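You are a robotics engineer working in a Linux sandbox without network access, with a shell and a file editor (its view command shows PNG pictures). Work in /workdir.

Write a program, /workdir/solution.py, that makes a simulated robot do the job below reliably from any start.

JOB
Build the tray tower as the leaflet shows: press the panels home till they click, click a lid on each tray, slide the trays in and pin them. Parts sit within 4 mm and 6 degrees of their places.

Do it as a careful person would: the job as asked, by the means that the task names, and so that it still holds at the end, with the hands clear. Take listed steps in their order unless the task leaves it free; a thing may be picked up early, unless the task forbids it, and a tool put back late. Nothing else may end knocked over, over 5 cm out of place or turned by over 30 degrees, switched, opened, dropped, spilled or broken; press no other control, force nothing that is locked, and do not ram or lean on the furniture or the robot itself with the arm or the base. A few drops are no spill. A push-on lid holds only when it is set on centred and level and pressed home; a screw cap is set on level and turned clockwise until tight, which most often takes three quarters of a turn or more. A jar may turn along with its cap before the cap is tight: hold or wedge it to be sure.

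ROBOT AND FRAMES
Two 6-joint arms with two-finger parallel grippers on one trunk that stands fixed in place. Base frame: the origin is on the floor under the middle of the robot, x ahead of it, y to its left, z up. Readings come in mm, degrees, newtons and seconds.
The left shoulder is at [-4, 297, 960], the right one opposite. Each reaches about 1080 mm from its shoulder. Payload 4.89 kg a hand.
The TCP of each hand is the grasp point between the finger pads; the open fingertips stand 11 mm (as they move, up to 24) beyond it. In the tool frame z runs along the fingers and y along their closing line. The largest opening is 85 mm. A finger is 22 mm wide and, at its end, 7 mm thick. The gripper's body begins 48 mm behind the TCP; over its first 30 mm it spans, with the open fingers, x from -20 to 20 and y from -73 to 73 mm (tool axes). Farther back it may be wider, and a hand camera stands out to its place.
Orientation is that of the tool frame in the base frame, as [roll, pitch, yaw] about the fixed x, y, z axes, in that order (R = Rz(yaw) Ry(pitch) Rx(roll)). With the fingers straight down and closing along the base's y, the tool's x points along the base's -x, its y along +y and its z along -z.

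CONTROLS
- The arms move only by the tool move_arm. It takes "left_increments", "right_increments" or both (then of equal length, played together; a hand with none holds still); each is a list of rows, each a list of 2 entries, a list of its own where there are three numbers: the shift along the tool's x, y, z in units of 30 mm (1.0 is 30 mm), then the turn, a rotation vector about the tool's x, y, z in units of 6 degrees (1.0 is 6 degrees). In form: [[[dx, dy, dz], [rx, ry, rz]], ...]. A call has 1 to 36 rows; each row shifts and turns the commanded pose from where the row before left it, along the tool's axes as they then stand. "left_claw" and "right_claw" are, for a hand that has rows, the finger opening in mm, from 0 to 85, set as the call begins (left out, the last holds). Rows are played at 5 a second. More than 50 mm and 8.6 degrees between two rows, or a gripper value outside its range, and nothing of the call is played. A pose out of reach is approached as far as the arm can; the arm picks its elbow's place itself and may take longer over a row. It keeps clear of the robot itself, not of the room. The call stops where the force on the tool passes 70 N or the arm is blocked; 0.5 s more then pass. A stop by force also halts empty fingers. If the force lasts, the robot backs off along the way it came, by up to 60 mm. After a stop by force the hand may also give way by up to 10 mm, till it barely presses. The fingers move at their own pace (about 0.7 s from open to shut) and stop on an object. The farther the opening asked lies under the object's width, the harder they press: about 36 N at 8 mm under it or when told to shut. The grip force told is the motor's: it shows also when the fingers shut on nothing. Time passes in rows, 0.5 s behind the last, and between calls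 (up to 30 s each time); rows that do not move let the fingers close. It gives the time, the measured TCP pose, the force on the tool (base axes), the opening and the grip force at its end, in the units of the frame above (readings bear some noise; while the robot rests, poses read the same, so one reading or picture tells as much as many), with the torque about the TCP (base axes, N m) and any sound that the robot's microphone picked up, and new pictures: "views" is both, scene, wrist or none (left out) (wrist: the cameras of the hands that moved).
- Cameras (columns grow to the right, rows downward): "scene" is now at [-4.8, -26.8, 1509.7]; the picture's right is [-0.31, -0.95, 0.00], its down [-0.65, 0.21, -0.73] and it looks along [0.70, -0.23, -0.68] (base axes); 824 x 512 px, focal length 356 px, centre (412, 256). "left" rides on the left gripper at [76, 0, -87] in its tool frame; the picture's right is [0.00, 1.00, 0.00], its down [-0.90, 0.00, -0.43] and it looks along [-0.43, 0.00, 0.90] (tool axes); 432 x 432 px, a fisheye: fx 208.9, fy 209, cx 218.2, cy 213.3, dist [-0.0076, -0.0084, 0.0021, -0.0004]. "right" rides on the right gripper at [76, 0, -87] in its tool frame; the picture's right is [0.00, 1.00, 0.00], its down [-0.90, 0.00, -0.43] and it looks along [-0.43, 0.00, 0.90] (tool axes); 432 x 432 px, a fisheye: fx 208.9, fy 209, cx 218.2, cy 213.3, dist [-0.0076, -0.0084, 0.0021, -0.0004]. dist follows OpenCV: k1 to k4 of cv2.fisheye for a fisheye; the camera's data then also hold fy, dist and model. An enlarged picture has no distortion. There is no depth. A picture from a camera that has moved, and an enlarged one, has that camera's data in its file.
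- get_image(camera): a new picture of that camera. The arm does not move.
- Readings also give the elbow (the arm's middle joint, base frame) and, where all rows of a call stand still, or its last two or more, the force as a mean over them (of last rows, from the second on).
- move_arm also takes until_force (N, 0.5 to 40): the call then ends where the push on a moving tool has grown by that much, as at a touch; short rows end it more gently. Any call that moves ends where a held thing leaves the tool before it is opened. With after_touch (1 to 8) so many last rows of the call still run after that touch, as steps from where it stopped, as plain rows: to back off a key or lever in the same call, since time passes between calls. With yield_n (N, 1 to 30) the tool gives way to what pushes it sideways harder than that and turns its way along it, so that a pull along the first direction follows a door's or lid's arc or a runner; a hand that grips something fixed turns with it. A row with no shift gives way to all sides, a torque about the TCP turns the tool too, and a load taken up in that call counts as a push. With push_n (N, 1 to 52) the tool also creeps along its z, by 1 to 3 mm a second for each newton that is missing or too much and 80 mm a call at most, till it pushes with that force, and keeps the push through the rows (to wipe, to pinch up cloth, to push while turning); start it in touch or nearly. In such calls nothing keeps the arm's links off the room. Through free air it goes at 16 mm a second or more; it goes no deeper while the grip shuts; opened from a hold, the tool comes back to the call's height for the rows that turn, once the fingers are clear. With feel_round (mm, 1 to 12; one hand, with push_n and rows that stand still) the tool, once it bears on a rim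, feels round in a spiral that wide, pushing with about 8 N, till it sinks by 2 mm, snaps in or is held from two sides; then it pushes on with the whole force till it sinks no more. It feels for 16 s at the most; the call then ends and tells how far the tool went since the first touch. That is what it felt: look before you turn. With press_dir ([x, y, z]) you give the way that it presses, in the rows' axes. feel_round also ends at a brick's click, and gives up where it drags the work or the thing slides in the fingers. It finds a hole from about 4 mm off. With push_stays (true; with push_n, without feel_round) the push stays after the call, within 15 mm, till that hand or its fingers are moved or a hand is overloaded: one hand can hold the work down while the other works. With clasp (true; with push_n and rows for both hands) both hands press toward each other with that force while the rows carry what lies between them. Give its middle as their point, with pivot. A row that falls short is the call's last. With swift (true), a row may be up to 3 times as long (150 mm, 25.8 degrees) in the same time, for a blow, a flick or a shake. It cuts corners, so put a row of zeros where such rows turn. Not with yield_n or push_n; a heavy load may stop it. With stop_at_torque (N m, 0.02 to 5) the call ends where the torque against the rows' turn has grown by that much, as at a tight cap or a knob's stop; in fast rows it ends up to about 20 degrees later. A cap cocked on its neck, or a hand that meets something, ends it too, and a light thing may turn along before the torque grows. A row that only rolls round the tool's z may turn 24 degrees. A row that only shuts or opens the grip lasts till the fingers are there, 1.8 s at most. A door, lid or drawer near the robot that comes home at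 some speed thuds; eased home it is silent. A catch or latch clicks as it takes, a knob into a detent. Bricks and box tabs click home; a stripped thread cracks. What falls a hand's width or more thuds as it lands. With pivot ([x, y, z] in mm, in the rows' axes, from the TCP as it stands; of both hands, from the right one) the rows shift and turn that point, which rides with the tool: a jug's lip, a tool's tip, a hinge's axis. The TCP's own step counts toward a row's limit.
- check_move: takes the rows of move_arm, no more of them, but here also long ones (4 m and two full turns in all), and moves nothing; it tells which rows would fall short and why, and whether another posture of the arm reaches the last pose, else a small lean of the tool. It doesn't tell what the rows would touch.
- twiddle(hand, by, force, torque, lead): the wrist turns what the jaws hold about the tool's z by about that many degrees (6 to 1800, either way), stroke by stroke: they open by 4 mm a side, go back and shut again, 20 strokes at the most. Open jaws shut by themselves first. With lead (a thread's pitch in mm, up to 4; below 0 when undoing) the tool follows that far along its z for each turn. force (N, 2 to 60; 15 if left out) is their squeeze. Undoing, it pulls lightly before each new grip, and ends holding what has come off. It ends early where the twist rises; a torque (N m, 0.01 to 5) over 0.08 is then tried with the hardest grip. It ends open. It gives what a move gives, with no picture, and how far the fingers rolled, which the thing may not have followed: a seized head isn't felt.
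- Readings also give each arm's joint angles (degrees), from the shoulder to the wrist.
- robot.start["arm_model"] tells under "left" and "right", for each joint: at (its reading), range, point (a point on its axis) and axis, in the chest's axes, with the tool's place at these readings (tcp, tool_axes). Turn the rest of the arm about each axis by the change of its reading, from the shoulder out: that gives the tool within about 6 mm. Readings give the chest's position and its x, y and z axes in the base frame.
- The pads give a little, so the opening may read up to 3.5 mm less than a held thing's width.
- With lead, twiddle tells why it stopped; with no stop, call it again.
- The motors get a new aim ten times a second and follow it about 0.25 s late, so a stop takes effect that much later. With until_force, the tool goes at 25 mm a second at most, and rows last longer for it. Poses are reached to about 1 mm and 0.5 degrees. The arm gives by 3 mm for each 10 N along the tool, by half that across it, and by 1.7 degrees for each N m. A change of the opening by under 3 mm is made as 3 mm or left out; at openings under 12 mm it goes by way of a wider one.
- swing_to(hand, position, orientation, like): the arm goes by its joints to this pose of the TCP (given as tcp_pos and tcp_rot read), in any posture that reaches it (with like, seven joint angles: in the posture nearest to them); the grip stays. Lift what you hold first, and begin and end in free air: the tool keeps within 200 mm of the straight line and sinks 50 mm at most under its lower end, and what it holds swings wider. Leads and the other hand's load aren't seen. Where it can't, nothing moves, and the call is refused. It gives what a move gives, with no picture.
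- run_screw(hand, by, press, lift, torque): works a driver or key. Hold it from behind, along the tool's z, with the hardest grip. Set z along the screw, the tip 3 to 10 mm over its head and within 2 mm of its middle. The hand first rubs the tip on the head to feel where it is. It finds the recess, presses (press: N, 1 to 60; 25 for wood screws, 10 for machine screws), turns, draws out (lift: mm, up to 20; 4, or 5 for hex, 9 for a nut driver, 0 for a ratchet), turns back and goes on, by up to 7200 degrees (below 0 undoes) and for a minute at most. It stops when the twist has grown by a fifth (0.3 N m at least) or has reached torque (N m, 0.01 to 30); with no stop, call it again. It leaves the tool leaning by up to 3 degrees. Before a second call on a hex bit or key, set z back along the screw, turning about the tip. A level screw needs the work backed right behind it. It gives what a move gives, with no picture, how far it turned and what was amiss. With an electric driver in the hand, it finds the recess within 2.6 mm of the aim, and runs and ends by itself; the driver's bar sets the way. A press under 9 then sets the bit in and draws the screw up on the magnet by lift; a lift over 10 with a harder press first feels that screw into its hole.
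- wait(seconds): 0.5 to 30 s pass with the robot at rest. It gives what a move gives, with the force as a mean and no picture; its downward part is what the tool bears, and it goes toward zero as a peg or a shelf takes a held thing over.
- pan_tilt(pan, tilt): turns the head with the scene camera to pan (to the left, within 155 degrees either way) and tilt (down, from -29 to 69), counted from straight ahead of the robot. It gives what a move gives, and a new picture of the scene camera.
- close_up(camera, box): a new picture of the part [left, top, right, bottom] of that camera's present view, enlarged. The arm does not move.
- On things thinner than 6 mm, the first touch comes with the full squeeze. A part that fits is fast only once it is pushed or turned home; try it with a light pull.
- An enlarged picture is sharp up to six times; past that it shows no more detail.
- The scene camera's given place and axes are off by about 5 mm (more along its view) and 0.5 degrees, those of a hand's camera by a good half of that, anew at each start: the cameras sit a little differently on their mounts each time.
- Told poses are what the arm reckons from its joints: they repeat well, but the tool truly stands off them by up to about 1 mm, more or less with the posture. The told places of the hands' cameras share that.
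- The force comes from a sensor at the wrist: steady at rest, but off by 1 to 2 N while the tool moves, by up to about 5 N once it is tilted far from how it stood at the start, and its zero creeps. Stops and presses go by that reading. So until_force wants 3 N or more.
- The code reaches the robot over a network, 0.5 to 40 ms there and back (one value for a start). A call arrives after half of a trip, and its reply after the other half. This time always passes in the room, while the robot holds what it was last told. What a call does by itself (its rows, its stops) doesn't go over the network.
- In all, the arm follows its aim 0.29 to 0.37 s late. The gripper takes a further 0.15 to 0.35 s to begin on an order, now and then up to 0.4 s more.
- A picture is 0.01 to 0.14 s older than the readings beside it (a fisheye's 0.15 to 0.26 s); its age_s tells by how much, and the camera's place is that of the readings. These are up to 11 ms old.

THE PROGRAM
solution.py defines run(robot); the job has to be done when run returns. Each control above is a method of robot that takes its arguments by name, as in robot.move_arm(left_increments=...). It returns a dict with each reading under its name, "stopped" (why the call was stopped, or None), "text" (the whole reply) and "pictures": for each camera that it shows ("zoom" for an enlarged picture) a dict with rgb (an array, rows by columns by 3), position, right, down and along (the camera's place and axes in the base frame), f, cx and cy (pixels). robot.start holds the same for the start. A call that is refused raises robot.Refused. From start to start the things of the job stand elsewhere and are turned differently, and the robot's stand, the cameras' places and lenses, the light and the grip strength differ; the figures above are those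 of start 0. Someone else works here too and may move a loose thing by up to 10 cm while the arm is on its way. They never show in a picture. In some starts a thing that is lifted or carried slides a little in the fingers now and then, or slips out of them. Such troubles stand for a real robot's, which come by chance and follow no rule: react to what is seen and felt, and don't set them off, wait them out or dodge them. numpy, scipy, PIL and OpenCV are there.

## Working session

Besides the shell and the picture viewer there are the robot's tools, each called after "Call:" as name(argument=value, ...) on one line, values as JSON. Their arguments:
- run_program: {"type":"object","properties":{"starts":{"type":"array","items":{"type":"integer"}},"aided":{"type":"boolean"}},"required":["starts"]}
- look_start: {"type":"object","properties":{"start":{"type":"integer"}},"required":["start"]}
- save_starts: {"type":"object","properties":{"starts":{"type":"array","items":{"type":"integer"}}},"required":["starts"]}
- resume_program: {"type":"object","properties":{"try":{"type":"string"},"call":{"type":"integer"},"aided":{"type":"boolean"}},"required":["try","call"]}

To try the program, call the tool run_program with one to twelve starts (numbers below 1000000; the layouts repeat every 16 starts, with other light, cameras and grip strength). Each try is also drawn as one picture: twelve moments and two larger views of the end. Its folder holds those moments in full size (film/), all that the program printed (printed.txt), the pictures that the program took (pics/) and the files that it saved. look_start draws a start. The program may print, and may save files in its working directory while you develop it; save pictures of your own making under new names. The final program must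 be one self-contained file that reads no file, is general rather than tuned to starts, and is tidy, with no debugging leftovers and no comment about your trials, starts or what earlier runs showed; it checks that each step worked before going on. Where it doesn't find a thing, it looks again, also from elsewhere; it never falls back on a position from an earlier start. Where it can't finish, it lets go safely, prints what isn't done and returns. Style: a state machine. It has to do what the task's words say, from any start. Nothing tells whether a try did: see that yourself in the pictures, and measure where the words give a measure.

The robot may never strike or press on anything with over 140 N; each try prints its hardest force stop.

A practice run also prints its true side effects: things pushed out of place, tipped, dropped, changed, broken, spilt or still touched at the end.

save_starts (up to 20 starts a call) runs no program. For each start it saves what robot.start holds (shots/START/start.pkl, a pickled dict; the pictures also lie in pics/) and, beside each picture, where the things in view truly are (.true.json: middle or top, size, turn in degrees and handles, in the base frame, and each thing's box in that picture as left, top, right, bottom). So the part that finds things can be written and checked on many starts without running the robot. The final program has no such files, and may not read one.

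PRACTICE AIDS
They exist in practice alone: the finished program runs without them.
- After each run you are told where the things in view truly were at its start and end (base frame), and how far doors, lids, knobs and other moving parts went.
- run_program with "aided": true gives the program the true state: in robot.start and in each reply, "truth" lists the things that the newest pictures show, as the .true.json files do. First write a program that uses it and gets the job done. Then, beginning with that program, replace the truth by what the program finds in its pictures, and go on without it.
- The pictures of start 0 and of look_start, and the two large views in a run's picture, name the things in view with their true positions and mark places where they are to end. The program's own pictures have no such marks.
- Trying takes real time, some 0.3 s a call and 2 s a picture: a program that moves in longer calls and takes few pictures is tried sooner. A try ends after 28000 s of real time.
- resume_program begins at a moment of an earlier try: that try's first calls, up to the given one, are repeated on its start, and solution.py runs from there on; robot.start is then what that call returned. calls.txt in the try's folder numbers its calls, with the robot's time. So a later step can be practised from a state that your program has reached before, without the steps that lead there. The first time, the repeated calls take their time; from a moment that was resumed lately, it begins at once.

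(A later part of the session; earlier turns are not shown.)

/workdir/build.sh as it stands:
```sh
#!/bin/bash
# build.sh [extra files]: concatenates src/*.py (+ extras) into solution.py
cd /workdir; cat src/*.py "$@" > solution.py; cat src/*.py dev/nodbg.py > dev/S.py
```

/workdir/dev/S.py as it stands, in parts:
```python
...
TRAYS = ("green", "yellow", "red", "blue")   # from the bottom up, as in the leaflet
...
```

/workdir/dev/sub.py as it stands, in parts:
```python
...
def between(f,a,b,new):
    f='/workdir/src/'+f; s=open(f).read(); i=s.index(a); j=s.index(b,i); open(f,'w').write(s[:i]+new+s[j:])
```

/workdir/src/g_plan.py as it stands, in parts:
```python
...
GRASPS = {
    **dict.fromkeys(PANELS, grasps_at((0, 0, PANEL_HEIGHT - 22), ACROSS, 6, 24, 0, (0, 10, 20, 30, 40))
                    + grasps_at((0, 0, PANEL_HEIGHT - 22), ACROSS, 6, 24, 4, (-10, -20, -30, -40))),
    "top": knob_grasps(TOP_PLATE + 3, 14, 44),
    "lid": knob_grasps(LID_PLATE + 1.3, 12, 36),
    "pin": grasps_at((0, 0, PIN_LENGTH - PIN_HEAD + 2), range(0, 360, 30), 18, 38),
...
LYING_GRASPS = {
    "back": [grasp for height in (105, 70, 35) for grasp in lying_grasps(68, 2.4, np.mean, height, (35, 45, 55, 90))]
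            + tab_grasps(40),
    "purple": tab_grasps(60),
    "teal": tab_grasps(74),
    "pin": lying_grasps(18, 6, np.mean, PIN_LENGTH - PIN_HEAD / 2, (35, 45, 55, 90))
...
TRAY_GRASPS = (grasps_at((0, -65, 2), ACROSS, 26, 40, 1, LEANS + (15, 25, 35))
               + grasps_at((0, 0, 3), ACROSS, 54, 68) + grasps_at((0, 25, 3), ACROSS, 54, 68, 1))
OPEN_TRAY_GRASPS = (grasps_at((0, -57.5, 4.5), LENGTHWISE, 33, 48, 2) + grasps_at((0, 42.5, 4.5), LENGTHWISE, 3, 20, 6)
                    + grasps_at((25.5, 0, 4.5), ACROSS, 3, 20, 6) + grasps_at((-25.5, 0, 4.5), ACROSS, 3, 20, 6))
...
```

```bash
cd /workdir; cat src/h_eyes.py; cat dev/drop.py dev/drop1.py dev/dbg.py dev/nodbg.py
```

```text
# ---------------------------------------------------------------- keeping track of things

SURE = 0.6           # the share of a part's edges that has to show where it is expected
EXACT = 1.5          # the doubt that a close look leaves at the most
HAND_DOUBT = 6.0
SCENE_DOUBT = 20.0
OVERVIEWS = [(yaw, pitch, distance) for distance in (340, 420) for pitch in (10, 25, 40, 55)
             for yaw in (0, 35, -35, 80, -80)]
SIDES = ((0, 15), (80, 28), (-80, 28), (0, 42), (40, 20), (-40, 20), (120, 15), (-120, 15))
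FLIPS = (EYE, turn("x", 180), turn("y", 180), turn("z", 180))
FRONT_VIEWS = list(itertools.product((0, 25, -25, 60, -60), (18, 30, 42), (300, 350, 400)))


class Sight(Enum):
    THERE = auto()
    DOUBTFUL = auto()
    GONE = auto()
    HIDDEN = auto()


def verdict(fit):
    if fit.silhouette < 20:
        return Sight.HIDDEN
    return Sight.THERE if fit.match > SURE else Sight.DOUBTFUL if fit.match > 0.42 else Sight.GONE


class Eyes:
    """Finds the things with the three cameras and keeps their places up to date."""

    def __init__(self, link, room, parts, hands):
        self.link, self.room, self.parts, self.hands = link, room, parts, hands
        self.base = parts["base"]
        self.scene_lens = Picture(link.robot.start["pictures"]["scene"])
        self.looks = Counter()   # by hand and spot

    def scene_picture(self, data):
        boxes = [box.placed(hand.place, 8) for hand in self.hands for box in gripper_boxes(hand.gap)]
        balls = np.vstack([hand.arm.solve(hand.place)[2] + (0, 0, 0, 8) for hand in self.hands])
        return Picture(data, EYE, boxes, balls)

    def work_area(self):
        """Points that span the part of the table that the arms can reach."""
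        return apply(self.room.table.place, list(itertools.product(
            np.linspace(0, 560, 8), np.linspace(0, TABLE_SIZE[1], 10), (0, 130))))

    def find_table(self, data):
        self.scene_lens = picture = self.scene_picture(data)
        ahead = picture.frame[:3, 2]
        place, score = find_table([picture], np.degrees(np.arctan2(ahead[1], ahead[0])) + 15)
        fit = Fit(self.room.table.members(), place, picture, (16, 16, 4, 0.2, 0.2, 2))
        debug("table", score, fit.quality)
        if score < 0.6 or fit.quality < 0.35:
            raise Setback("the table is not in view")
        self.room.table.put(levelled(fit.place))
        self.room.table.doubt = SCENE_DOUBT

    def scan_scene(self):
        leaflet = apply(self.room.table.place, [(640, 250, 280), (640, 750, 280)])
        data = self.link.picture("scene", self.scene_lens, np.vstack([self.work_area(), leaflet]))
        for thing in self.room.missing():
            self.find(thing, self.scene_picture(data), SCENE_DOUBT)

    def find(self, thing, picture, doubt):
        """Looks all over the table for a thing that should stand on it."""
        if thing.kind in HOLDERS or (thing.kind in LOOSE and thing.losses > 1):
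            return
        finder = Finder(picture, self.room.table.place, self.room.boxes(thing.family(), 2))
        place = finder.find(thing.members(), thing.last, swing=35 if thing.kind == "leaflet" else 180)
        debug("find", thing.name, None if place is None else (place[:2, 3], heading(place)))
        if place is not None:
            thing.put(place)
            thing.doubt, thing.fallen = doubt, False

    def fit(self, thing, place, picture, play):
        """Fits a thing near the place; the bare base and the top also the other way round."""
        blockers = self.room.boxes(thing.family(), 1)
        fit = Fit(thing.members(), place, picture, play, blockers, shift(*thing.middle) if thing.fallen else None)
        if thing.kind in NEARLY_SYMMETRIC and not thing.children and not thing.fallen:
            turned = Fit(thing.members(), fit.place @ NEARLY_SYMMETRIC[thing.kind], picture, play, blockers)
            if turned.count > 100 and turned.agreement > fit.agreement + 0.08:
                return turned
        return fit

    def locate(self, thing, picture, reach=10.0, refine=True):
        """Measures a thing near where it is thought to stand. Keeps a result that is clearly new or, to refine, exact."""
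        reach += thing.doubt
        place = thing.place if thing.fallen else levelled(thing.place)
        fit = self.fit(thing, place, picture, (reach, reach, 1.5, 0.1, 0.1, 2 + reach / 3))
        debug("locate", thing.name, to_twist(inv(thing.place) @ fit.place)[[0, 1, 2, 5]], fit.quality, fit.agreement, fit.silhouette, fit.spread[[0, 1, 5]], fit=fit)
        doubt = 3 * fit.spread[:2].max()
        distance, angle = difference(thing.place, fit.place)
        moved = distance > doubt + thing.doubt + 2.5 or angle > 90
        if verdict(fit) is Sight.THERE and (moved or (refine and doubt < max(thing.doubt, EXACT))):
            thing.put(fit.place)
            thing.doubt = doubt if doubt > EXACT else 0.0
        return verdict(fit)

    def check_holder(self, holder, picture, wanted=None):
        """Notes which parts have left the rack or the block; the wanted one has to show clearly."""
        bare = Fit([(holder.shape, EYE)], holder.place, picture, (10, 10, 1.5, 0.1, 0.1, 5), self.room.boxes([holder], 1))
        for part in holder.children[:] if verdict(bare) is Sight.THERE else ():
            fit = Fit(part.members(), bare.place @ part.offset, picture, (2, 2, 1, 1, 1, 1), self.room.boxes([part], 1))
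            debug("holder", part.name, fit.match, fit.silhouette, fit=fit)
            if verdict(fit) is Sight.GONE or (verdict(fit) is Sight.DOUBTFUL and part is wanted):
                part.go_missing()

    def see_load(self, hand, picture):
        """Measures how the held thing sits in the fingers. It counts as having slid only where that shows clearly."""
        load, pads = hand.load, hand.place @ shift(*hand.pinch)
        down = -pads[2, :3] * (1, 0, 1)
        blockers = self.room.boxes(load.family(), 1)
        drops, swing, stiffness = ((0, 5), 48, 0.003) if load.fallen else ((0, 5, 10, -5, -10), 8, 0.02)

        def attempt(drop, tilt, play):
            start = pads @ shift(*(drop * down)) @ turn("y", tilt) @ inv(pads) @ load.place
            return Fit(load.members(), start, picture, play, blockers, hand.place)

        def clearness(fit):
            return 0.6 * fit.telling + 0.4 * fit.agreement

        def mark(fit):
            twist = to_twist(inv(pads) @ fit.place @ inv(load.place) @ pads)
            drop = twist[:3] @ down
            way = max(drop, -1.5 * drop) + 2.5 * np.linalg.norm(twist[:3] - drop * down)
            return clearness(fit) - 0.012 * way - stiffness * abs(twist[4]) - 0.02 * (fit is not firm)

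        fit = firm = attempt(0, 0, (1.5, 0.7, 1.5, 0.4, 1, 0.4))
        if clearness(firm) < 0.92:
            fit = max([firm] + [attempt(drop, tilt, (2, 0.7, 3, 0.4, 2.5, 0.4))
                                for drop in drops for tilt in range(-swing, swing + 1, 4)], key=mark)
        debug("load", load.name, "firm" if fit is firm else "slid", to_twist(inv(hand.place) @ fit.place @ inv(load.offset)), clearness(firm), clearness(fit), fit.agreement, fit.count, fit=fit, held=(hand.place, load.offset))
        if fit.count < 20:
            return Sight.HIDDEN
        if fit.agreement < 0.45:
            return Sight.DOUBTFUL
        load.put(inv(hand.place) @ fit.place, hand)
        return Sight.THERE

    def see_tray(self, tray, picture):
        """Measures how far a tray has gone into the tower."""
        fit = Fit(tray.members(), tray.place, picture, (1, 14, 0.5, 0.1, 0.3, 1), self.room.boxes(tray.family(), 0.5))
        debug("tray", tray.name, to_twist(inv(tray.place) @ fit.place), fit.quality, fit.agreement, fit.count, fit.spread[:3], fit=fit)
        if fit.count > 20 and fit.agreement > 0.5:
            tray.put(tray.offset @ shift(y=to_twist(inv(tray.place) @ fit.place)[1]), tray.parent)

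    def tower_picture(self, hand):
        """A picture of the tower from above its front, where nothing in the hand hides it."""
        if not hand.face(apply(self.base.place, (0, -50, 30)), FRONT_VIEWS, heading(self.base.place) + 90):
            raise Setback(f"the {hand.name} camera gets no view of the tower's front")
        return hand.picture(apply(self.base.place, self.base.wire()))

    def tower_gives_way(self, hand):
        """Whether the tower shows farther back than it stood, as when a tray pushes it along."""
        base = self.base
        picture, blockers = hand.picture(apply(base.place, base.wire())), self.room.boxes(base.family(), 1)
        stays, gone = (Fit(base.members(), base.place @ shift(y=back), picture, (1.5, play, 0.5, 0.1, 0.1, 1.5), blockers)
                       for back, play in ((0, 2.5), (25, 4)))
        debug("midway", "base", to_twist(inv(base.place) @ stays.place), stays.match, stays.count, to_twist(inv(base.place) @ gone.place)[1], gone.match, gone.count, fit=stays)
        return gone.match > stays.match + 0.12 and gone.count > 50

    def look_over(self, hand, point):
        """Checks all that the hand's camera shows round a point, from a new side each time, and finds what is missing."""
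        spot = hand.name, round(point[0] / 120), round(point[1] / 120)
        first = 3 * self.looks[spot] % len(OVERVIEWS)
        self.looks[spot] += 1
        if not hand.face(np.r_[point[:2], TABLE_HEIGHT], OVERVIEWS[first:] + OVERVIEWS[:first]):
            return
        picture = hand.picture()
        if hand.calibrated:
            self.check_holders(picture)
            strays = any(thing.kind in HOLDERS for thing in self.room.missing())   # they may lie on anything
            for thing in self.room.standing() + [self.room.table]:
                if thing.kind in ("leaflet", "table"):
                    if thing.doubt:
                        self.locate(thing, picture, 0)
                elif picture.scale(thing.place[:3, 3]) > 0.38 and self.locate(thing, picture) is Sight.GONE and not strays:
                    thing.go_missing()
        for thing in self.room.missing():
            self.find(thing, picture, HAND_DOUBT)

    def check_holders(self, picture):
        for holder in (self.parts["rack"], self.parts["block"]):
            if holder.known and holder.children and picture.scale(holder.place[:3, 3]) > 0.38:
                self.check_holder(holder, picture)

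    def circle(self, hand, point, distances):
        """Takes the hand's camera round a point, and yields at each view that it gets to."""
        for yaw, pitch in SIDES:
            if hand.face(point, [(yaw, pitch + more, distance) for distance in distances for more in (0, 12, -12)]):
                yield

    def fit_anyhow(self, thing, places, pictures, play):
        """The best fit of a fallen thing near the places, any way round but if in doubt as it was; or None."""
        blockers, body = self.room.boxes(thing.family()), thing.shape.boxes[0].frame
        fits = [Fit(thing.members(), place @ body @ flip @ inv(body), pictures[0], [play] * 6, blockers, place @ body,
                    pictures[1:]) for place in places for flip in FLIPS]
        gaps = Boxes(blockers).clearance(np.array([apply(fit.place, [thing.shape.middle]) for fit in fits]))
        debug("anyhow", thing.name, sorted([(round(fit.agreement, 2), fit.count, i) for i, fit in enumerate(fits)], key=lambda t: -t[1] * (t[0] - .5))[:5])
        return max((fit for fit, gap in zip(fits, gaps) if gap > 0 and fit.count > 60), default=None,
                   key=lambda fit: fit.count * (fit.agreement - 0.5 - 0.0003 * difference(thing.last, fit.place)[1]))

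    def likely_places(self, thing, pictures):
        """Where a fallen thing may be: where its colours show, under where it was, in its holder or in the tower."""
        leaflet = self.parts["leaflet"]
        swarm = (PinSwarm if thing.kind == "pin" else Swarm)(
            thing.members(), pictures, self.room.table.place, self.room.boxes([leaflet], 3),
            leaflet.boxes(10) if leaflet.known else [])
        places = swarm.poses(4) + [shift(z=-drop) @ thing.last for drop in np.arange(0, thing.last[2, 3] - TABLE_HEIGHT + 12, 14)]
        for host, seats in ((self.parts.get(HOLDERS.get(thing.kind)), IN_HOLDER), (self.base, IN_TOWER)):
            if thing.kind in seats and host.known:
                places.append(host.place @ seats[thing.kind])
        return places

    def hunt(self, hand, point):
        """Looks round a point for parts that have gone missing and may lie anyhow, even on each other."""
        pictures = [hand.picture() for _ in itertools.islice(self.circle(hand, np.r_[point[:2], TABLE_HEIGHT], (330, 400)), 3)]
        for picture in pictures:
            self.check_holders(picture)
        strays = [thing for thing in self.room.missing() if thing.kind in LOOSE and thing.last is not None]
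        for thing in strays + strays[:-1] if len(pictures) > 1 else ():
            if not thing.known:
                thing.fallen = True
                fit = self.fit_anyhow(thing, self.likely_places(thing, pictures), pictures, 7)
                debug("hunt", thing.name, fit and (fit.agreement, fit.count, apply(fit.place, thing.shape.middle), slant(fit.place)), fit=fit)
                if fit and fit.agreement > 0.55:
                    thing.put(fit.place)
                    self.examine(hand, thing)

    def examine(self, hand, thing):
        """Measures a fallen thing in close views from several sides; it is missing again if they do not bear it out."""
        thing.doubt = HAND_DOUBT
        pictures = [hand.picture(apply(thing.place, thing.wire()))
                    for _ in itertools.islice(self.circle(hand, thing.middle, (230, 300, 380)), 3)]
        fit = self.fit_anyhow(thing, [thing.place], pictures, 5) if len(pictures) > 1 else None
        debug("examine", thing.name, fit and (fit.agreement, fit.count, apply(fit.place, thing.shape.middle), slant(fit.place)), fit=fit, held=fit and (fit.place, EYE))
        if fit is None or fit.agreement < 0.65:
            thing.put(None)
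            return
        place, thing.doubt = fit.place, 0.0
        if thing.kind == "pin":   # it is round: its x is taken to point up
            place = place @ turn("z", np.degrees(np.arctan2(place[2, 1], place[2, 0])))
        thing.put(place)
        if thing.kind not in HOLDERS and abs(place[2, 3] - TABLE_HEIGHT) < 2.5 and slant(place) < 4:
            thing.put(levelled(place))
            thing.fallen = False
        elif thing.kind in TRAYS + ("pin",) and self.base.known and slant(place) < 6:
            x, y, z = apply(inv(self.base.place @ IN_TOWER[thing.kind]), place[:3, 3])
            if max(abs(x), abs(z), y) < 5 and y > (-5 if thing.kind == "pin" else TRAY_ENTRY + 30):
                thing.put(IN_TOWER[thing.kind] @ shift(y=y), self.base)
                thing.fallen, thing.fitted = False, thing.kind == "pin"

    def calibrate(self, hand):
        """Works out how the hand's camera sits on its mount, from views of the base from all sides."""
        base, sights = self.base, []
        middle = apply(base.place, (0, 0, BASE_HEIGHT))
        for _ in self.circle(hand, middle, (250, 320)):
            picture = hand.picture(apply(base.place, base.wire()))
            sight, play = unit(middle - picture.eye), (base.doubt + 8, base.doubt + 8, 5, 1, 1, 5)
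            fit = max((self.fit(base, shift(*(depth * sight)) @ base.place, picture, play) for depth in (0, 7, -7)),
                      key=lambda fit: fit.match)
            debug("cal", fit.quality, fit.agreement, fit.count, fit=fit)
            if verdict(fit) is Sight.THERE and fit.match > 0.8:
                if difference(base.place, fit.place)[1] > 90:
                    sights = []
                sights.append((picture.told, inv(picture.told) @ fit.place @ shift(z=BASE_HEIGHT)))
                base.put(levelled(fit.place))
                base.doubt = HAND_DOUBT
            if len(sights) == 5:
                break
        if len(sights) < 3:
            base.go_missing()
            raise Setback(f"the {hand.name} camera has too few views of the base")

        def misfit(values):
            seen = base.place @ flat(*values[6:]) @ shift(z=BASE_HEIGHT)
            misses = [to_twist(inv(seen) @ camera @ from_twist(values[:6]) @ sight) / (0.3, 0.3, 0.3, 0.15, 0.15, 0.1)
                      for camera, sight in sights]
            return np.r_[np.ravel(misses), values[:6] / (3, 3, 3, 0.3, 0.3, 0.3), values[8]]

        solution = least_squares(misfit, np.zeros(10))
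        debug("calibrated", hand.name, solution.x, np.abs(solution.fun).max())
        if np.abs(solution.fun).max() > 6:
            raise Setback(f"the {hand.name} camera's views of the base do not agree")
        hand.correction, hand.calibrated = from_twist(solution.x[:6]), True
        base.put(base.place @ flat(*solution.x[6:]))
        base.doubt = 0.0


# dev: induced drops.  DROPS: name -> list of path lengths (mm) after which the thing is let go
DROPS = {}
_play = Hand.play
def _dplay(self, path, gap=None, still=1, free=True, **o):
    path = list(path)
    if self.load is not getattr(self, '_held', None):
        self._held, self._way = self.load, 0.0
        key = self.load and (self.load.name if self.load.name in DROPS else self.load.kind)
        self._limit = DROPS[key].pop(0) if DROPS.get(key) else None
    if self.load and self._limit is not None and gap is None:
        last = self.aim
        for i, tool in enumerate(path):
            self._way += np.linalg.norm(tool[:3, 3] - last[:3, 3]); last = tool
            if self._way > self._limit:
                if i > 1: _play(self, path[:i - 1], still=0, free=False)
                w = self.gap
                _play(self, path[max(i - 1, 0):i + 3], gap=w + 5, still=2)
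                _play(self, [], gap=0)
                _log('   DROP', self.load.name, self._limit, self.place[:3, 3])
                self._limit = None
                return 'the held thing left the tool (induced)'
    return _play(self, path, gap, still, free, **o)
Hand.play = _dplay


def run(robot):
    b = Builder(robot); b.survey(); b.search()
    rng = np.random.default_rng(int(abs(robot.start['left_tcp_pos'][0]) * 10) + int(robot.start['pictures']['scene']['rgb'].sum()) % 1000)
    for name in ('back', 'purple', 'teal', 'pin', 'top', 'lid 1', 'yellow'):
        t = b.parts[name]
        DROPS[name] = [rng.choice([rng.uniform(25, 55), rng.uniform(55, 110), rng.uniform(55, 110), rng.uniform(110, 250)])]
        seats = lid_seats(b.parts['green']) if t.kind == 'lid' else tower_seats(b.parts['base'], name)
        b.planner.seat_margins = {}
        move = b.planner.direct([t], seats, 0)
        if not move: _log('no move', name); continue
        try:
            b.take_up(move.hand); b.move = move
            if b.pick() is not State.CARRY: continue
            hand = b.hand
            hand.travel(b.tool_at(move.seat.lead_in[0]))
            hand.play([], gap=hand.gap + 5, still=3); hand.play([], gap=0); _log('   DROP at end', name)
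        except Setback as e:
            _log('setback', e)
        hand = b.hand; focus = t.place[:3, 3]
        b.recover()
        for views in ([(0, 10, 340), (0, 25, 340), (0, 40, 420), (0, 55, 420)], [(60, 25, 340), (-60, 25, 340), (35, 40, 420), (-35, 40, 420)]):
            if hand.face(np.r_[focus[:2], TABLE_HEIGHT], views):
                p = hand.picture()
                f = Fit(b.room.table.members(), b.room.table.place, p, (1, 1, 1, .1, .1, .1), b.room.boxes())
                debug('shot', name, fit=f)
                pickle.dump(dict(table=b.room.table.place, things={x.name: x.place for x in b.room.things if x.known}, name=name, focus=focus), open(f'w{p.tag:03d}.pkl', 'wb'))
        for x in _truth[0]:
            if x['name'] == _NAMES[t.kind]: _log('   LANDED', name, x)


import pickle, time as _t
np.set_printoptions(precision=2, suppress=True, linewidth=220)
_n = [0]
import builtins as _b
def _log(*a):
    with open('log.txt', 'a') as f: _b.print(*a, file=f)
def print(*a, **k):
    _log(*a)
    _n.append(0)
    if len(_n) < 8 or 'Not done' in str(a[0]) or 'is built' in str(a[0]): _b.print(*a)
_truth=[None]
_NAMES={'back':'tower back','purple':'purple tower side','teal':'teal tower side','top':'tower top','pin':'locking pin','base':'tower base','lid':'tray lid',**{c:c+' drill tray' for c in TRAYS}}
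def _miss(name, place):
    k=name.split()[0]; w=SHAPES[k].wire; c=apply(place,(w.min(0)+w.max(0))/2)
    ts=[t for t in (_truth[0] or []) if t['name']==_NAMES[k]]
    if not ts: return None,None
    t=min(ts,key=lambda t:np.linalg.norm(t['centre']-c)); return t['centre']-c,t
def debug(*a, fit=None, held=None):
    if held is not None and _truth[0]:
        d0,t=_miss(a[1],held[0]@held[1]); d1,_=_miss(a[1],fit.place)
        if t: a+=('TRUE-prior',(d0@held[0][:3,:3]).round(1),'-fit',(d1@held[0][:3,:3]).round(1),'tilt',t['tilt'],round(float(slant(fit.place)),1))
    tag = ''
    if fit is not None:
        pic = fit.pictures[0]
        if not hasattr(pic, 'tag'):
            _n[0] += 1; pic.tag = _n[0]; pic.fits = []
        pic.fits.append(dict(name=a[:2], place=fit.place, members=[(next((k for k, v in SHAPES.items() if v is s), None) or next(k + '*' for k, v in FALLEN_SHAPES.items() if v is s), o) for s, o in fit.members],
                             blockers=[(b.frame, b.half) for b in fit.blockers], play=fit.play, mount=fit.mount, prior=getattr(fit, 'prior', None), held=held, truth=_truth[0]))
        d = {k: v for k, v in pic.__dict__.items() if k != 'boxes'}
        d['rgb'] = pic.rgb.astype('uint8'); d['boxes'] = [(b.frame, b.half) for b in pic.boxes]
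        pickle.dump(d, open(f'f{pic.tag:03d}.pkl', 'wb')); tag = f'#{pic.tag}.{len(pic.fits)-1}'
    _log('  ', *[f'{x:.2f}' if isinstance(x, (float, np.floating)) else x for x in a], tag)
_fi = Fit.__init__
def _init(self, members, place, *a, **k):
    self.prior = place; _fi(self, members, place, *a, **k)
Fit.__init__ = _init
_call = Link.call
def _c(self, control, **k):
    r = _call(self, control, **k)
    if r.get('truth'): _truth[0]=r['truth']['things'] if isinstance(r['truth'],dict) else r['truth']
    ex = [l for l in r['text'].split('\n') if l.startswith('heard')]
    if ex or (r.get('stopped') and 'until_force' not in k): _log('     *', control, r.get('stopped'), ex)
    return r
Link.call = _c
def debug(*a,**k): pass
```

```bash
cd /workdir/dev; python3 - <<'E'
from sub import *
between('../src/g_plan.py','''    if thing.kind in TRAYS:
        return TRAY_GRASPS + (riders''','''def in_tower''','''    grasps = TRAY_GRASPS + (riders or OPEN_TRAY_GRASPS) if thing.kind in TRAYS else GRASPS.get(thing.kind, riders)
    if thing.fallen:
        return [grasp for grasp in grasps + LYING_GRASPS.get(thing.kind, []) if (thing.place @ grasp.tool)[2, 2] < -0.45]
    return grasps


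''')
E
cat sub.py; grep -n "def grasps_of" -A16 ../src/g_plan.py
```

```text
def sub(f,a,b):
    f='/workdir/src/'+f; s=open(f).read(); assert s.count(a)==1,(f,a,s.count(a)); open(f,'w').write(s.replace(a,b))
def between(f,a,b,new):
    f='/workdir/src/'+f; s=open(f).read(); i=s.index(a); j=s.index(b,i); open(f,'w').write(s[:i]+new+s[j:])
97:def grasps_of(thing):
98-    """The ways to hold a part. A closed tray can be lifted by its lid, and the base by its top or else by a panel."""
99-    handles = ([child for child in thing.children if child.kind in ("lid", "top")]
100-               or [child for child in thing.children if child.fitted])
101-    riders = [grasp._replace(tool=child.offset @ grasp.tool, cost=grasp.cost + 1)
102-              for child in handles for grasp in GRASPS[child.kind] if not grasp.askew]
103-    grasps = TRAY_GRASPS + (riders or OPEN_TRAY_GRASPS) if thing.kind in TRAYS else GRASPS.get(thing.kind, riders)
104-    if thing.fallen:
105-        return [grasp for grasp in grasps + LYING_GRASPS.get(thing.kind, []) if (thing.place @ grasp.tool)[2, 2] < -0.45]
106-    return grasps
107-
108-
109-def in_tower(thing):
110-    return thing.kind in TRAYS and isinstance(thing.parent, Thing)
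111-
112-
113-def approach(thing, grasp):
```

```bash
cd /workdir; ./build.sh dev/dbg.py; python3 -m pyflakes solution.py 2>/dev/null | head; python3 -c "import solution"; ls runs | tail -20
```

```text
017_start36
017_start41
017_start42
017_start43
017_start44
017_start45
017_start46
017_start47
017_start48
017_start49
017_start50
017_start51
018_start16
018_start17
018_start18
018_start20
018_start21
018_start22
018_start23
018_start24
```

Call:
run_program(starts=[47,51,45,35,44,52], aided=true)

```text
start 47: the program ran to its end; ended at 603 s after 393 calls; force stops 0; side effects: none; picture: runs/019_start47/film.png
truly, at the start (base frame, mm): tower base middle [693.0, 564.0, 749.0], turned -42.0 degrees; green drill tray middle [815.0, 270.0, 747.0], turned -45.0 degrees; yellow drill tray middle [674.0, 319.0, 747.0], turned -1.0 degrees; red drill tray middle [818.0, 146.0, 747.0], turned 142.0 degrees; blue drill tray middle [1038.0, 433.0, 747.0], turned 50.0 degrees; locking pin middle [392.0, 578.0, 815.0], turned -79.0 degrees; teal tower side middle [480.0, 791.0, 822.0], turned -30.0 degrees; tower back middle [552.0, 750.0, 822.0], turned -30.0 degrees; purple tower side middle [624.0, 710.0, 822.0], turned -30.0 degrees; tower top middle [498.0, 499.0, 754.0], turned 113.0 degrees; tray lid middle [873.0, 413.0, 747.0], turned -62.0 degrees; tray lid middle [774.0, 451.0, 747.0], turned -55.0 degrees; tray lid middle [940.0, 271.0, 747.0], turned -18.0 degrees; tray lid middle [599.0, 422.0, 747.0], turned -5.0 degrees; roof knob middle [268.0, 1022.0, 770.0], turned -45.0 degrees; flame tip middle [239.0, 1051.0, 768.0], turned -45.0 degrees
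truly, at the end (base frame, mm): tower base middle [694.0, 564.0, 749.0], turned -42.0 degrees; green drill tray middle [692.0, 562.0, 769.0], turned -42.0 degrees; yellow drill tray middle [692.0, 561.0, 801.0], turned -42.0 degrees; red drill tray middle [817.0, 146.0, 747.0], turned 143.0 degrees; blue drill tray middle [1038.0, 433.0, 747.0], turned 50.0 degrees; locking pin middle [392.0, 578.0, 815.0], turned -79.0 degrees; teal tower side middle [679.0, 591.0, 822.0], turned -42.0 degrees; tower back middle [733.0, 608.0, 822.0], turned -42.0 degrees; purple tower side middle [722.0, 553.0, 822.0], turned -42.0 degrees; tower top middle [703.0, 575.0, 904.0], turned -42.0 degrees; tray lid middle [873.0, 413.0, 747.0], turned -62.0 degrees; tray lid middle [702.0, 573.0, 813.0], turned -42.0 degrees; tray lid middle [808.0, 134.0, 759.0], turned -38.0 degrees; tray lid middle [702.0, 573.0, 781.0], turned 138.0 degrees
carry: the left hand was stopped on its way: stopped in row 8 (left hand): the held thing left the tool; the commanded pose is now the measured one
carry: the left hand was stopped on its way: stopped in row 5 (left hand): the held thing left the tool; the commanded pose is now the measured one
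carry: the left hand was stopped on its way: stopped in row 5 (left hand): the held thing left the tool; the commanded pose is now the measured one
pick: the left hand finds no clear way
pick: the left hand finds no clear way
pick: the left hand finds no clear way
Not done: red, blue, pin

start 51: the program ran to its end; ended at 848 s after 558 calls; force stops 0; side effects: none; picture: runs/019_start51/film.png
truly, at the start (base frame, mm): tower base middle [748.0, -346.0, 749.0], turned -84.0 degrees; green drill tray middle [613.0, -580.0, 747.0], turned -86.0 degrees; yellow drill tray middle [583.0, -417.0, 747.0], turned -15.0 degrees; red drill tray middle [701.0, -729.0, 747.0], turned -74.0 degrees; blue drill tray middle [554.0, -700.0, 747.0], turned -9.0 degrees; locking pin middle [689.0, -82.0, 815.0], turned -62.0 degrees; teal tower side middle [808.0, -63.0, 822.0], turned -82.0 degrees; tower back middle [819.0, -145.0, 822.0], turned -82.0 degrees; purple tower side middle [830.0, -227.0, 822.0], turned -82.0 degrees; tower top middle [582.0, -188.0, 754.0], turned 6.0 degrees; tray lid middle [830.0, -553.0, 747.0], turned -69.0 degrees; tray lid middle [832.0, -461.0, 747.0], turned -85.0 degrees; tray lid middle [842.0, -681.0, 747.0], turned -60.0 degrees; tray lid middle [691.0, -470.0, 747.0], turned -79.0 degrees
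truly, at the end (base frame, mm): tower base middle [751.0, -346.0, 749.0], turned -84.0 degrees; green drill tray middle [747.0, -347.0, 769.0], turned -84.0 degrees; yellow drill tray middle [747.0, -347.0, 801.0], turned -85.0 degrees; red drill tray middle [747.0, -346.0, 833.0], turned -84.0 degrees; blue drill tray middle [746.0, -346.0, 865.0], turned -85.0 degrees; locking pin middle [698.0, -350.0, 818.0], turned -174.0 degrees; teal tower side middle [758.0, -317.0, 822.0], turned -84.0 degrees; tower back middle [809.0, -340.0, 822.0], turned -84.0 degrees; purple tower side middle [763.0, -374.0, 822.0], turned -84.0 degrees; tower top middle [765.0, -344.0, 904.0], turned -84.0 degrees; tray lid middle [762.0, -345.0, 781.0], turned 96.0 degrees; tray lid middle [761.0, -345.0, 877.0], turned -85.0 degrees; tray lid middle [762.0, -345.0, 845.0], turned -84.0 degrees; tray lid middle [762.0, -346.0, 813.0], turned -85.0 degrees
carry: the right hand was stopped on its way: stopped in row 7 (right hand): the held thing left the tool; the commanded pose is now the measured one
carry: the right hand was stopped on its way: stopped in row 6 (right hand): the held thing left the tool; the commanded pose is now the measured one
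pick: the lid 2 is not held as it should be
press: the lid 2 does not click home
press: the lid 2 does not click home
pick: the yellow does not come up
The tray tower is built and pinned.

start 45: the program ran to its end; ended at 681 s after 410 calls; force stops 0; side effects: none; picture: runs/019_start45/film.png
truly, at the start (base frame, mm): tower base middle [717.0, -252.0, 749.0], turned -93.0 degrees; green drill tray middle [601.0, -532.0, 747.0], turned 95.0 degrees; yellow drill tray middle [697.0, -362.0, 747.0], turned -93.0 degrees; red drill tray middle [635.0, -628.0, 747.0], turned 77.0 degrees; blue drill tray middle [660.0, -445.0, 747.0], turned -92.0 degrees; locking pin middle [644.0, 31.0, 815.0], turned -85.0 degrees; teal tower side middle [817.0, 28.0, 822.0], turned -90.0 degrees; tower back middle [817.0, -55.0, 822.0], turned -90.0 degrees; purple tower side middle [816.0, -137.0, 822.0], turned -90.0 degrees; tower top middle [639.0, -79.0, 754.0], turned 113.0 degrees; tray lid middle [811.0, -491.0, 747.0], turned -111.0 degrees; tray lid middle [843.0, -396.0, 747.0], turned -89.0 degrees; tray lid middle [812.0, -591.0, 747.0], turned -64.0 degrees; tray lid middle [569.0, -344.0, 747.0], turned 33.0 degrees; pin block middle [643.0, 31.0, 762.0], turned -85.0 degrees; panel rack middle [817.0, -55.0, 749.0], turned -90.0 degrees
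truly, at the end (base frame, mm): tower base middle [723.0, -253.0, 749.0], turned -93.0 degrees; green drill tray middle [719.0, -253.0, 769.0], turned -93.0 degrees; yellow drill tray middle [719.0, -254.0, 801.0], turned -93.0 degrees; red drill tray middle [719.0, -253.0, 833.0], turned -93.0 degrees; blue drill tray middle [719.0, -253.0, 865.0], turned -94.0 degrees; locking pin middle [670.0, -250.0, 818.0], turned 87.0 degrees; teal tower side middle [734.0, -225.0, 822.0], turned -93.0 degrees; tower back middle [781.0, -256.0, 822.0], turned -93.0 degrees; purple tower side middle [731.0, -282.0, 822.0], turned -93.0 degrees; tower top middle [737.0, -254.0, 904.0], turned -93.0 degrees; tray lid middle [734.0, -254.0, 813.0], turned 87.0 degrees; tray lid middle [734.0, -254.0, 781.0], turned -93.0 degrees; tray lid middle [734.0, -254.0, 845.0], turned 87.0 degrees; tray lid middle [734.0, -254.0, 877.0], turned 86.0 degrees
The tray tower is built and pinned.

start 35: the program ran to its end; ended at 735 s after 477 calls; force stops 0; side effects: none; picture: runs/019_start35/film.png
truly, at the start (base frame, mm): tower base middle [748.0, -346.0, 749.0], turned -84.0 degrees; green drill tray middle [613.0, -580.0, 747.0], turned -86.0 degrees; yellow drill tray middle [583.0, -417.0, 747.0], turned -15.0 degrees; red drill tray middle [701.0, -729.0, 747.0], turned -74.0 degrees; blue drill tray middle [554.0, -700.0, 747.0], turned -9.0 degrees; locking pin middle [689.0, -82.0, 815.0], turned -62.0 degrees; teal tower side middle [808.0, -63.0, 822.0], turned -82.0 degrees; tower back middle [819.0, -145.0, 822.0], turned -82.0 degrees; purple tower side middle [830.0, -227.0, 822.0], turned -82.0 degrees; tower top middle [582.0,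 -188.0, 754.0], turned 6.0 degrees; tray lid middle [830.0, -553.0, 747.0], turned -69.0 degrees; tray lid middle [832.0, -461.0, 747.0], turned -85.0 degrees; tray lid middle [842.0, -681.0, 747.0], turned -60.0 degrees; tray lid middle [691.0, -470.0, 747.0], turned -79.0 degrees; pin block middle [689.0, -82.0, 762.0], turned -62.0 degrees; panel rack middle [819.0, -145.0, 749.0], turned -82.0 degrees
truly, at the end (base frame, mm): tower base middle [753.0, -345.0, 749.0], turned -85.0 degrees; green drill tray middle [748.0, -345.0, 769.0], turned -85.0 degrees; yellow drill tray middle [749.0, -345.0, 801.0], turned -85.0 degrees; red drill tray middle [749.0, -345.0, 833.0], turned -85.0 degrees; blue drill tray middle [748.0, -344.0, 865.0], turned -85.0 degrees; locking pin middle [701.0, -348.0, 818.0], turned -84.0 degrees; teal tower side middle [760.0, -315.0, 822.0], turned -85.0 degrees; tower back middle [811.0, -339.0, 822.0], turned -85.0 degrees; purple tower side middle [765.0, -372.0, 822.0], turned -84.0 degrees; tower top middle [767.0, -343.0, 904.0], turned -84.0 degrees; tray lid middle [764.0, -343.0, 845.0], turned -85.0 degrees; tray lid middle [763.0, -343.0, 781.0], turned -85.0 degrees; tray lid middle [763.0, -343.0, 877.0], turned -85.0 degrees; tray lid middle [764.0, -344.0, 813.0], turned -85.0 degrees
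pick: the teal does not come up
pick: the yellow does not come up
The tray tower is built and pinned.

start 44: the program ran to its end; ended at 838 s after 505 calls; force stops 0; side effects: none; picture: runs/019_start44/film.png
truly, at the start (base frame, mm): tower base middle [786.0, -127.0, 749.0], turned -76.0 degrees; green drill tray middle [754.0, -422.0, 747.0], turned -91.0 degrees; yellow drill tray middle [679.0, -255.0, 747.0], turned 90.0 degrees; red drill tray middle [795.0, -514.0, 747.0], turned -75.0 degrees; blue drill tray middle [767.0, -333.0, 747.0], turned -85.0 degrees; locking pin middle [701.0, 119.0, 815.0], turned -76.0 degrees; teal tower side middle [839.0, 179.0, 822.0], turned -82.0 degrees; tower back middle [850.0, 97.0, 822.0], turned -82.0 degrees; purple tower side middle [862.0, 15.0, 822.0], turned -82.0 degrees; tower top middle [626.0, -30.0, 754.0], turned -86.0 degrees; tray lid middle [990.0, -505.0, 747.0], turned 2.0 degrees; tray lid middle [899.0, -257.0, 747.0], turned -105.0 degrees; tray lid middle [635.0, -412.0, 747.0], turned 170.0 degrees; tray lid middle [912.0, -359.0, 747.0], turned -10.0 degrees; pin block middle [701.0, 119.0, 762.0], turned -76.0 degrees; panel rack middle [850.0, 97.0, 749.0], turned -82.0 degrees
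truly, at the end (base frame, mm): tower base middle [791.0, -125.0, 749.0], turned -77.0 degrees; green drill tray middle [787.0, -126.0, 769.0], turned -78.0 degrees; yellow drill tray middle [787.0, -126.0, 801.0], turned -78.0 degrees; red drill tray middle [787.0, -125.0, 833.0], turned -78.0 degrees; blue drill tray middle [786.0, -125.0, 865.0], turned -79.0 degrees; locking pin middle [740.0, -134.0, 818.0], turned 14.0 degrees; teal tower side middle [794.0, -95.0, 822.0], turned -77.0 degrees; tower back middle [848.0, -112.0, 822.0], turned -77.0 degrees; purple tower side middle [807.0, -150.0, 822.0], turned -77.0 degrees; tower top middle [805.0, -121.0, 904.0], turned -77.0 degrees; tray lid middle [801.0, -123.0, 877.0], turned 101.0 degrees; tray lid middle [801.0, -123.0, 813.0], turned -78.0 degrees; tray lid middle [801.0, -122.0, 845.0], turned 102.0 degrees; tray lid middle [802.0, -123.0, 781.0], turned -78.0 degrees
pick: the teal does not come up
check: the lid 4 is not where it was
The tray tower is built and pinned.

start 52: the program ran to its end; ended at 719 s after 457 calls; force stops 0; side effects: none; picture: runs/019_start52/film.png
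truly, at the start (base frame, mm): tower base middle [748.0, -193.0, 749.0], turned -82.0 degrees; green drill tray middle [667.0, -485.0, 747.0], turned -90.0 degrees; yellow drill tray middle [580.0, -274.0, 747.0], turned 76.0 degrees; red drill tray middle [595.0, -568.0, 747.0], turned 94.0 degrees; blue drill tray middle [616.0, -405.0, 747.0], turned -98.0 degrees; locking pin middle [656.0, 82.0, 815.0], turned -71.0 degrees; teal tower side middle [805.0, 99.0, 822.0], turned -79.0 degrees; tower back middle [820.0, 18.0, 822.0], turned -79.0 degrees; purple tower side middle [835.0, -63.0, 822.0], turned -79.0 degrees; tower top middle [654.0, -47.0, 754.0], turned 111.0 degrees; tray lid middle [864.0, -476.0, 747.0], turned -92.0 degrees; tray lid middle [742.0, -313.0, 747.0], turned -87.0 degrees; tray lid middle [818.0, -567.0, 747.0], turned -124.0 degrees; tray lid middle [889.0, -401.0, 747.0], turned -86.0 degrees; pin block middle [656.0, 82.0, 762.0], turned -71.0 degrees; panel rack middle [820.0, 18.0, 749.0], turned -79.0 degrees
truly, at the end (base frame, mm): tower base middle [751.0, -193.0, 749.0], turned -82.0 degrees; green drill tray middle [747.0, -193.0, 769.0], turned -82.0 degrees; yellow drill tray middle [747.0, -193.0, 801.0], turned -82.0 degrees; red drill tray middle [746.0, -194.0, 833.0], turned -82.0 degrees; blue drill tray middle [747.0, -195.0, 865.0], turned -82.0 degrees; locking pin middle [699.0, -201.0, 818.0], turned 7.0 degrees; teal tower side middle [757.0, -164.0, 822.0], turned -83.0 degrees; tower back middle [808.0, -186.0, 822.0], turned -82.0 degrees; purple tower side middle [764.0, -220.0, 822.0], turned -82.0 degrees; tower top middle [765.0, -191.0, 904.0], turned -82.0 degrees; tray lid middle [761.0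, -192.0, 845.0], turned 98.0 degrees; tray lid middle [762.0, -191.0, 781.0], turned 98.0 degrees; tray lid middle [762.0, -193.0, 877.0], turned -83.0 degrees; tray lid middle [762.0, -191.0, 813.0], turned -82.0 degrees
pick: the red does not come up
pick: the red does not come up
The tray tower is built and pinned.
```

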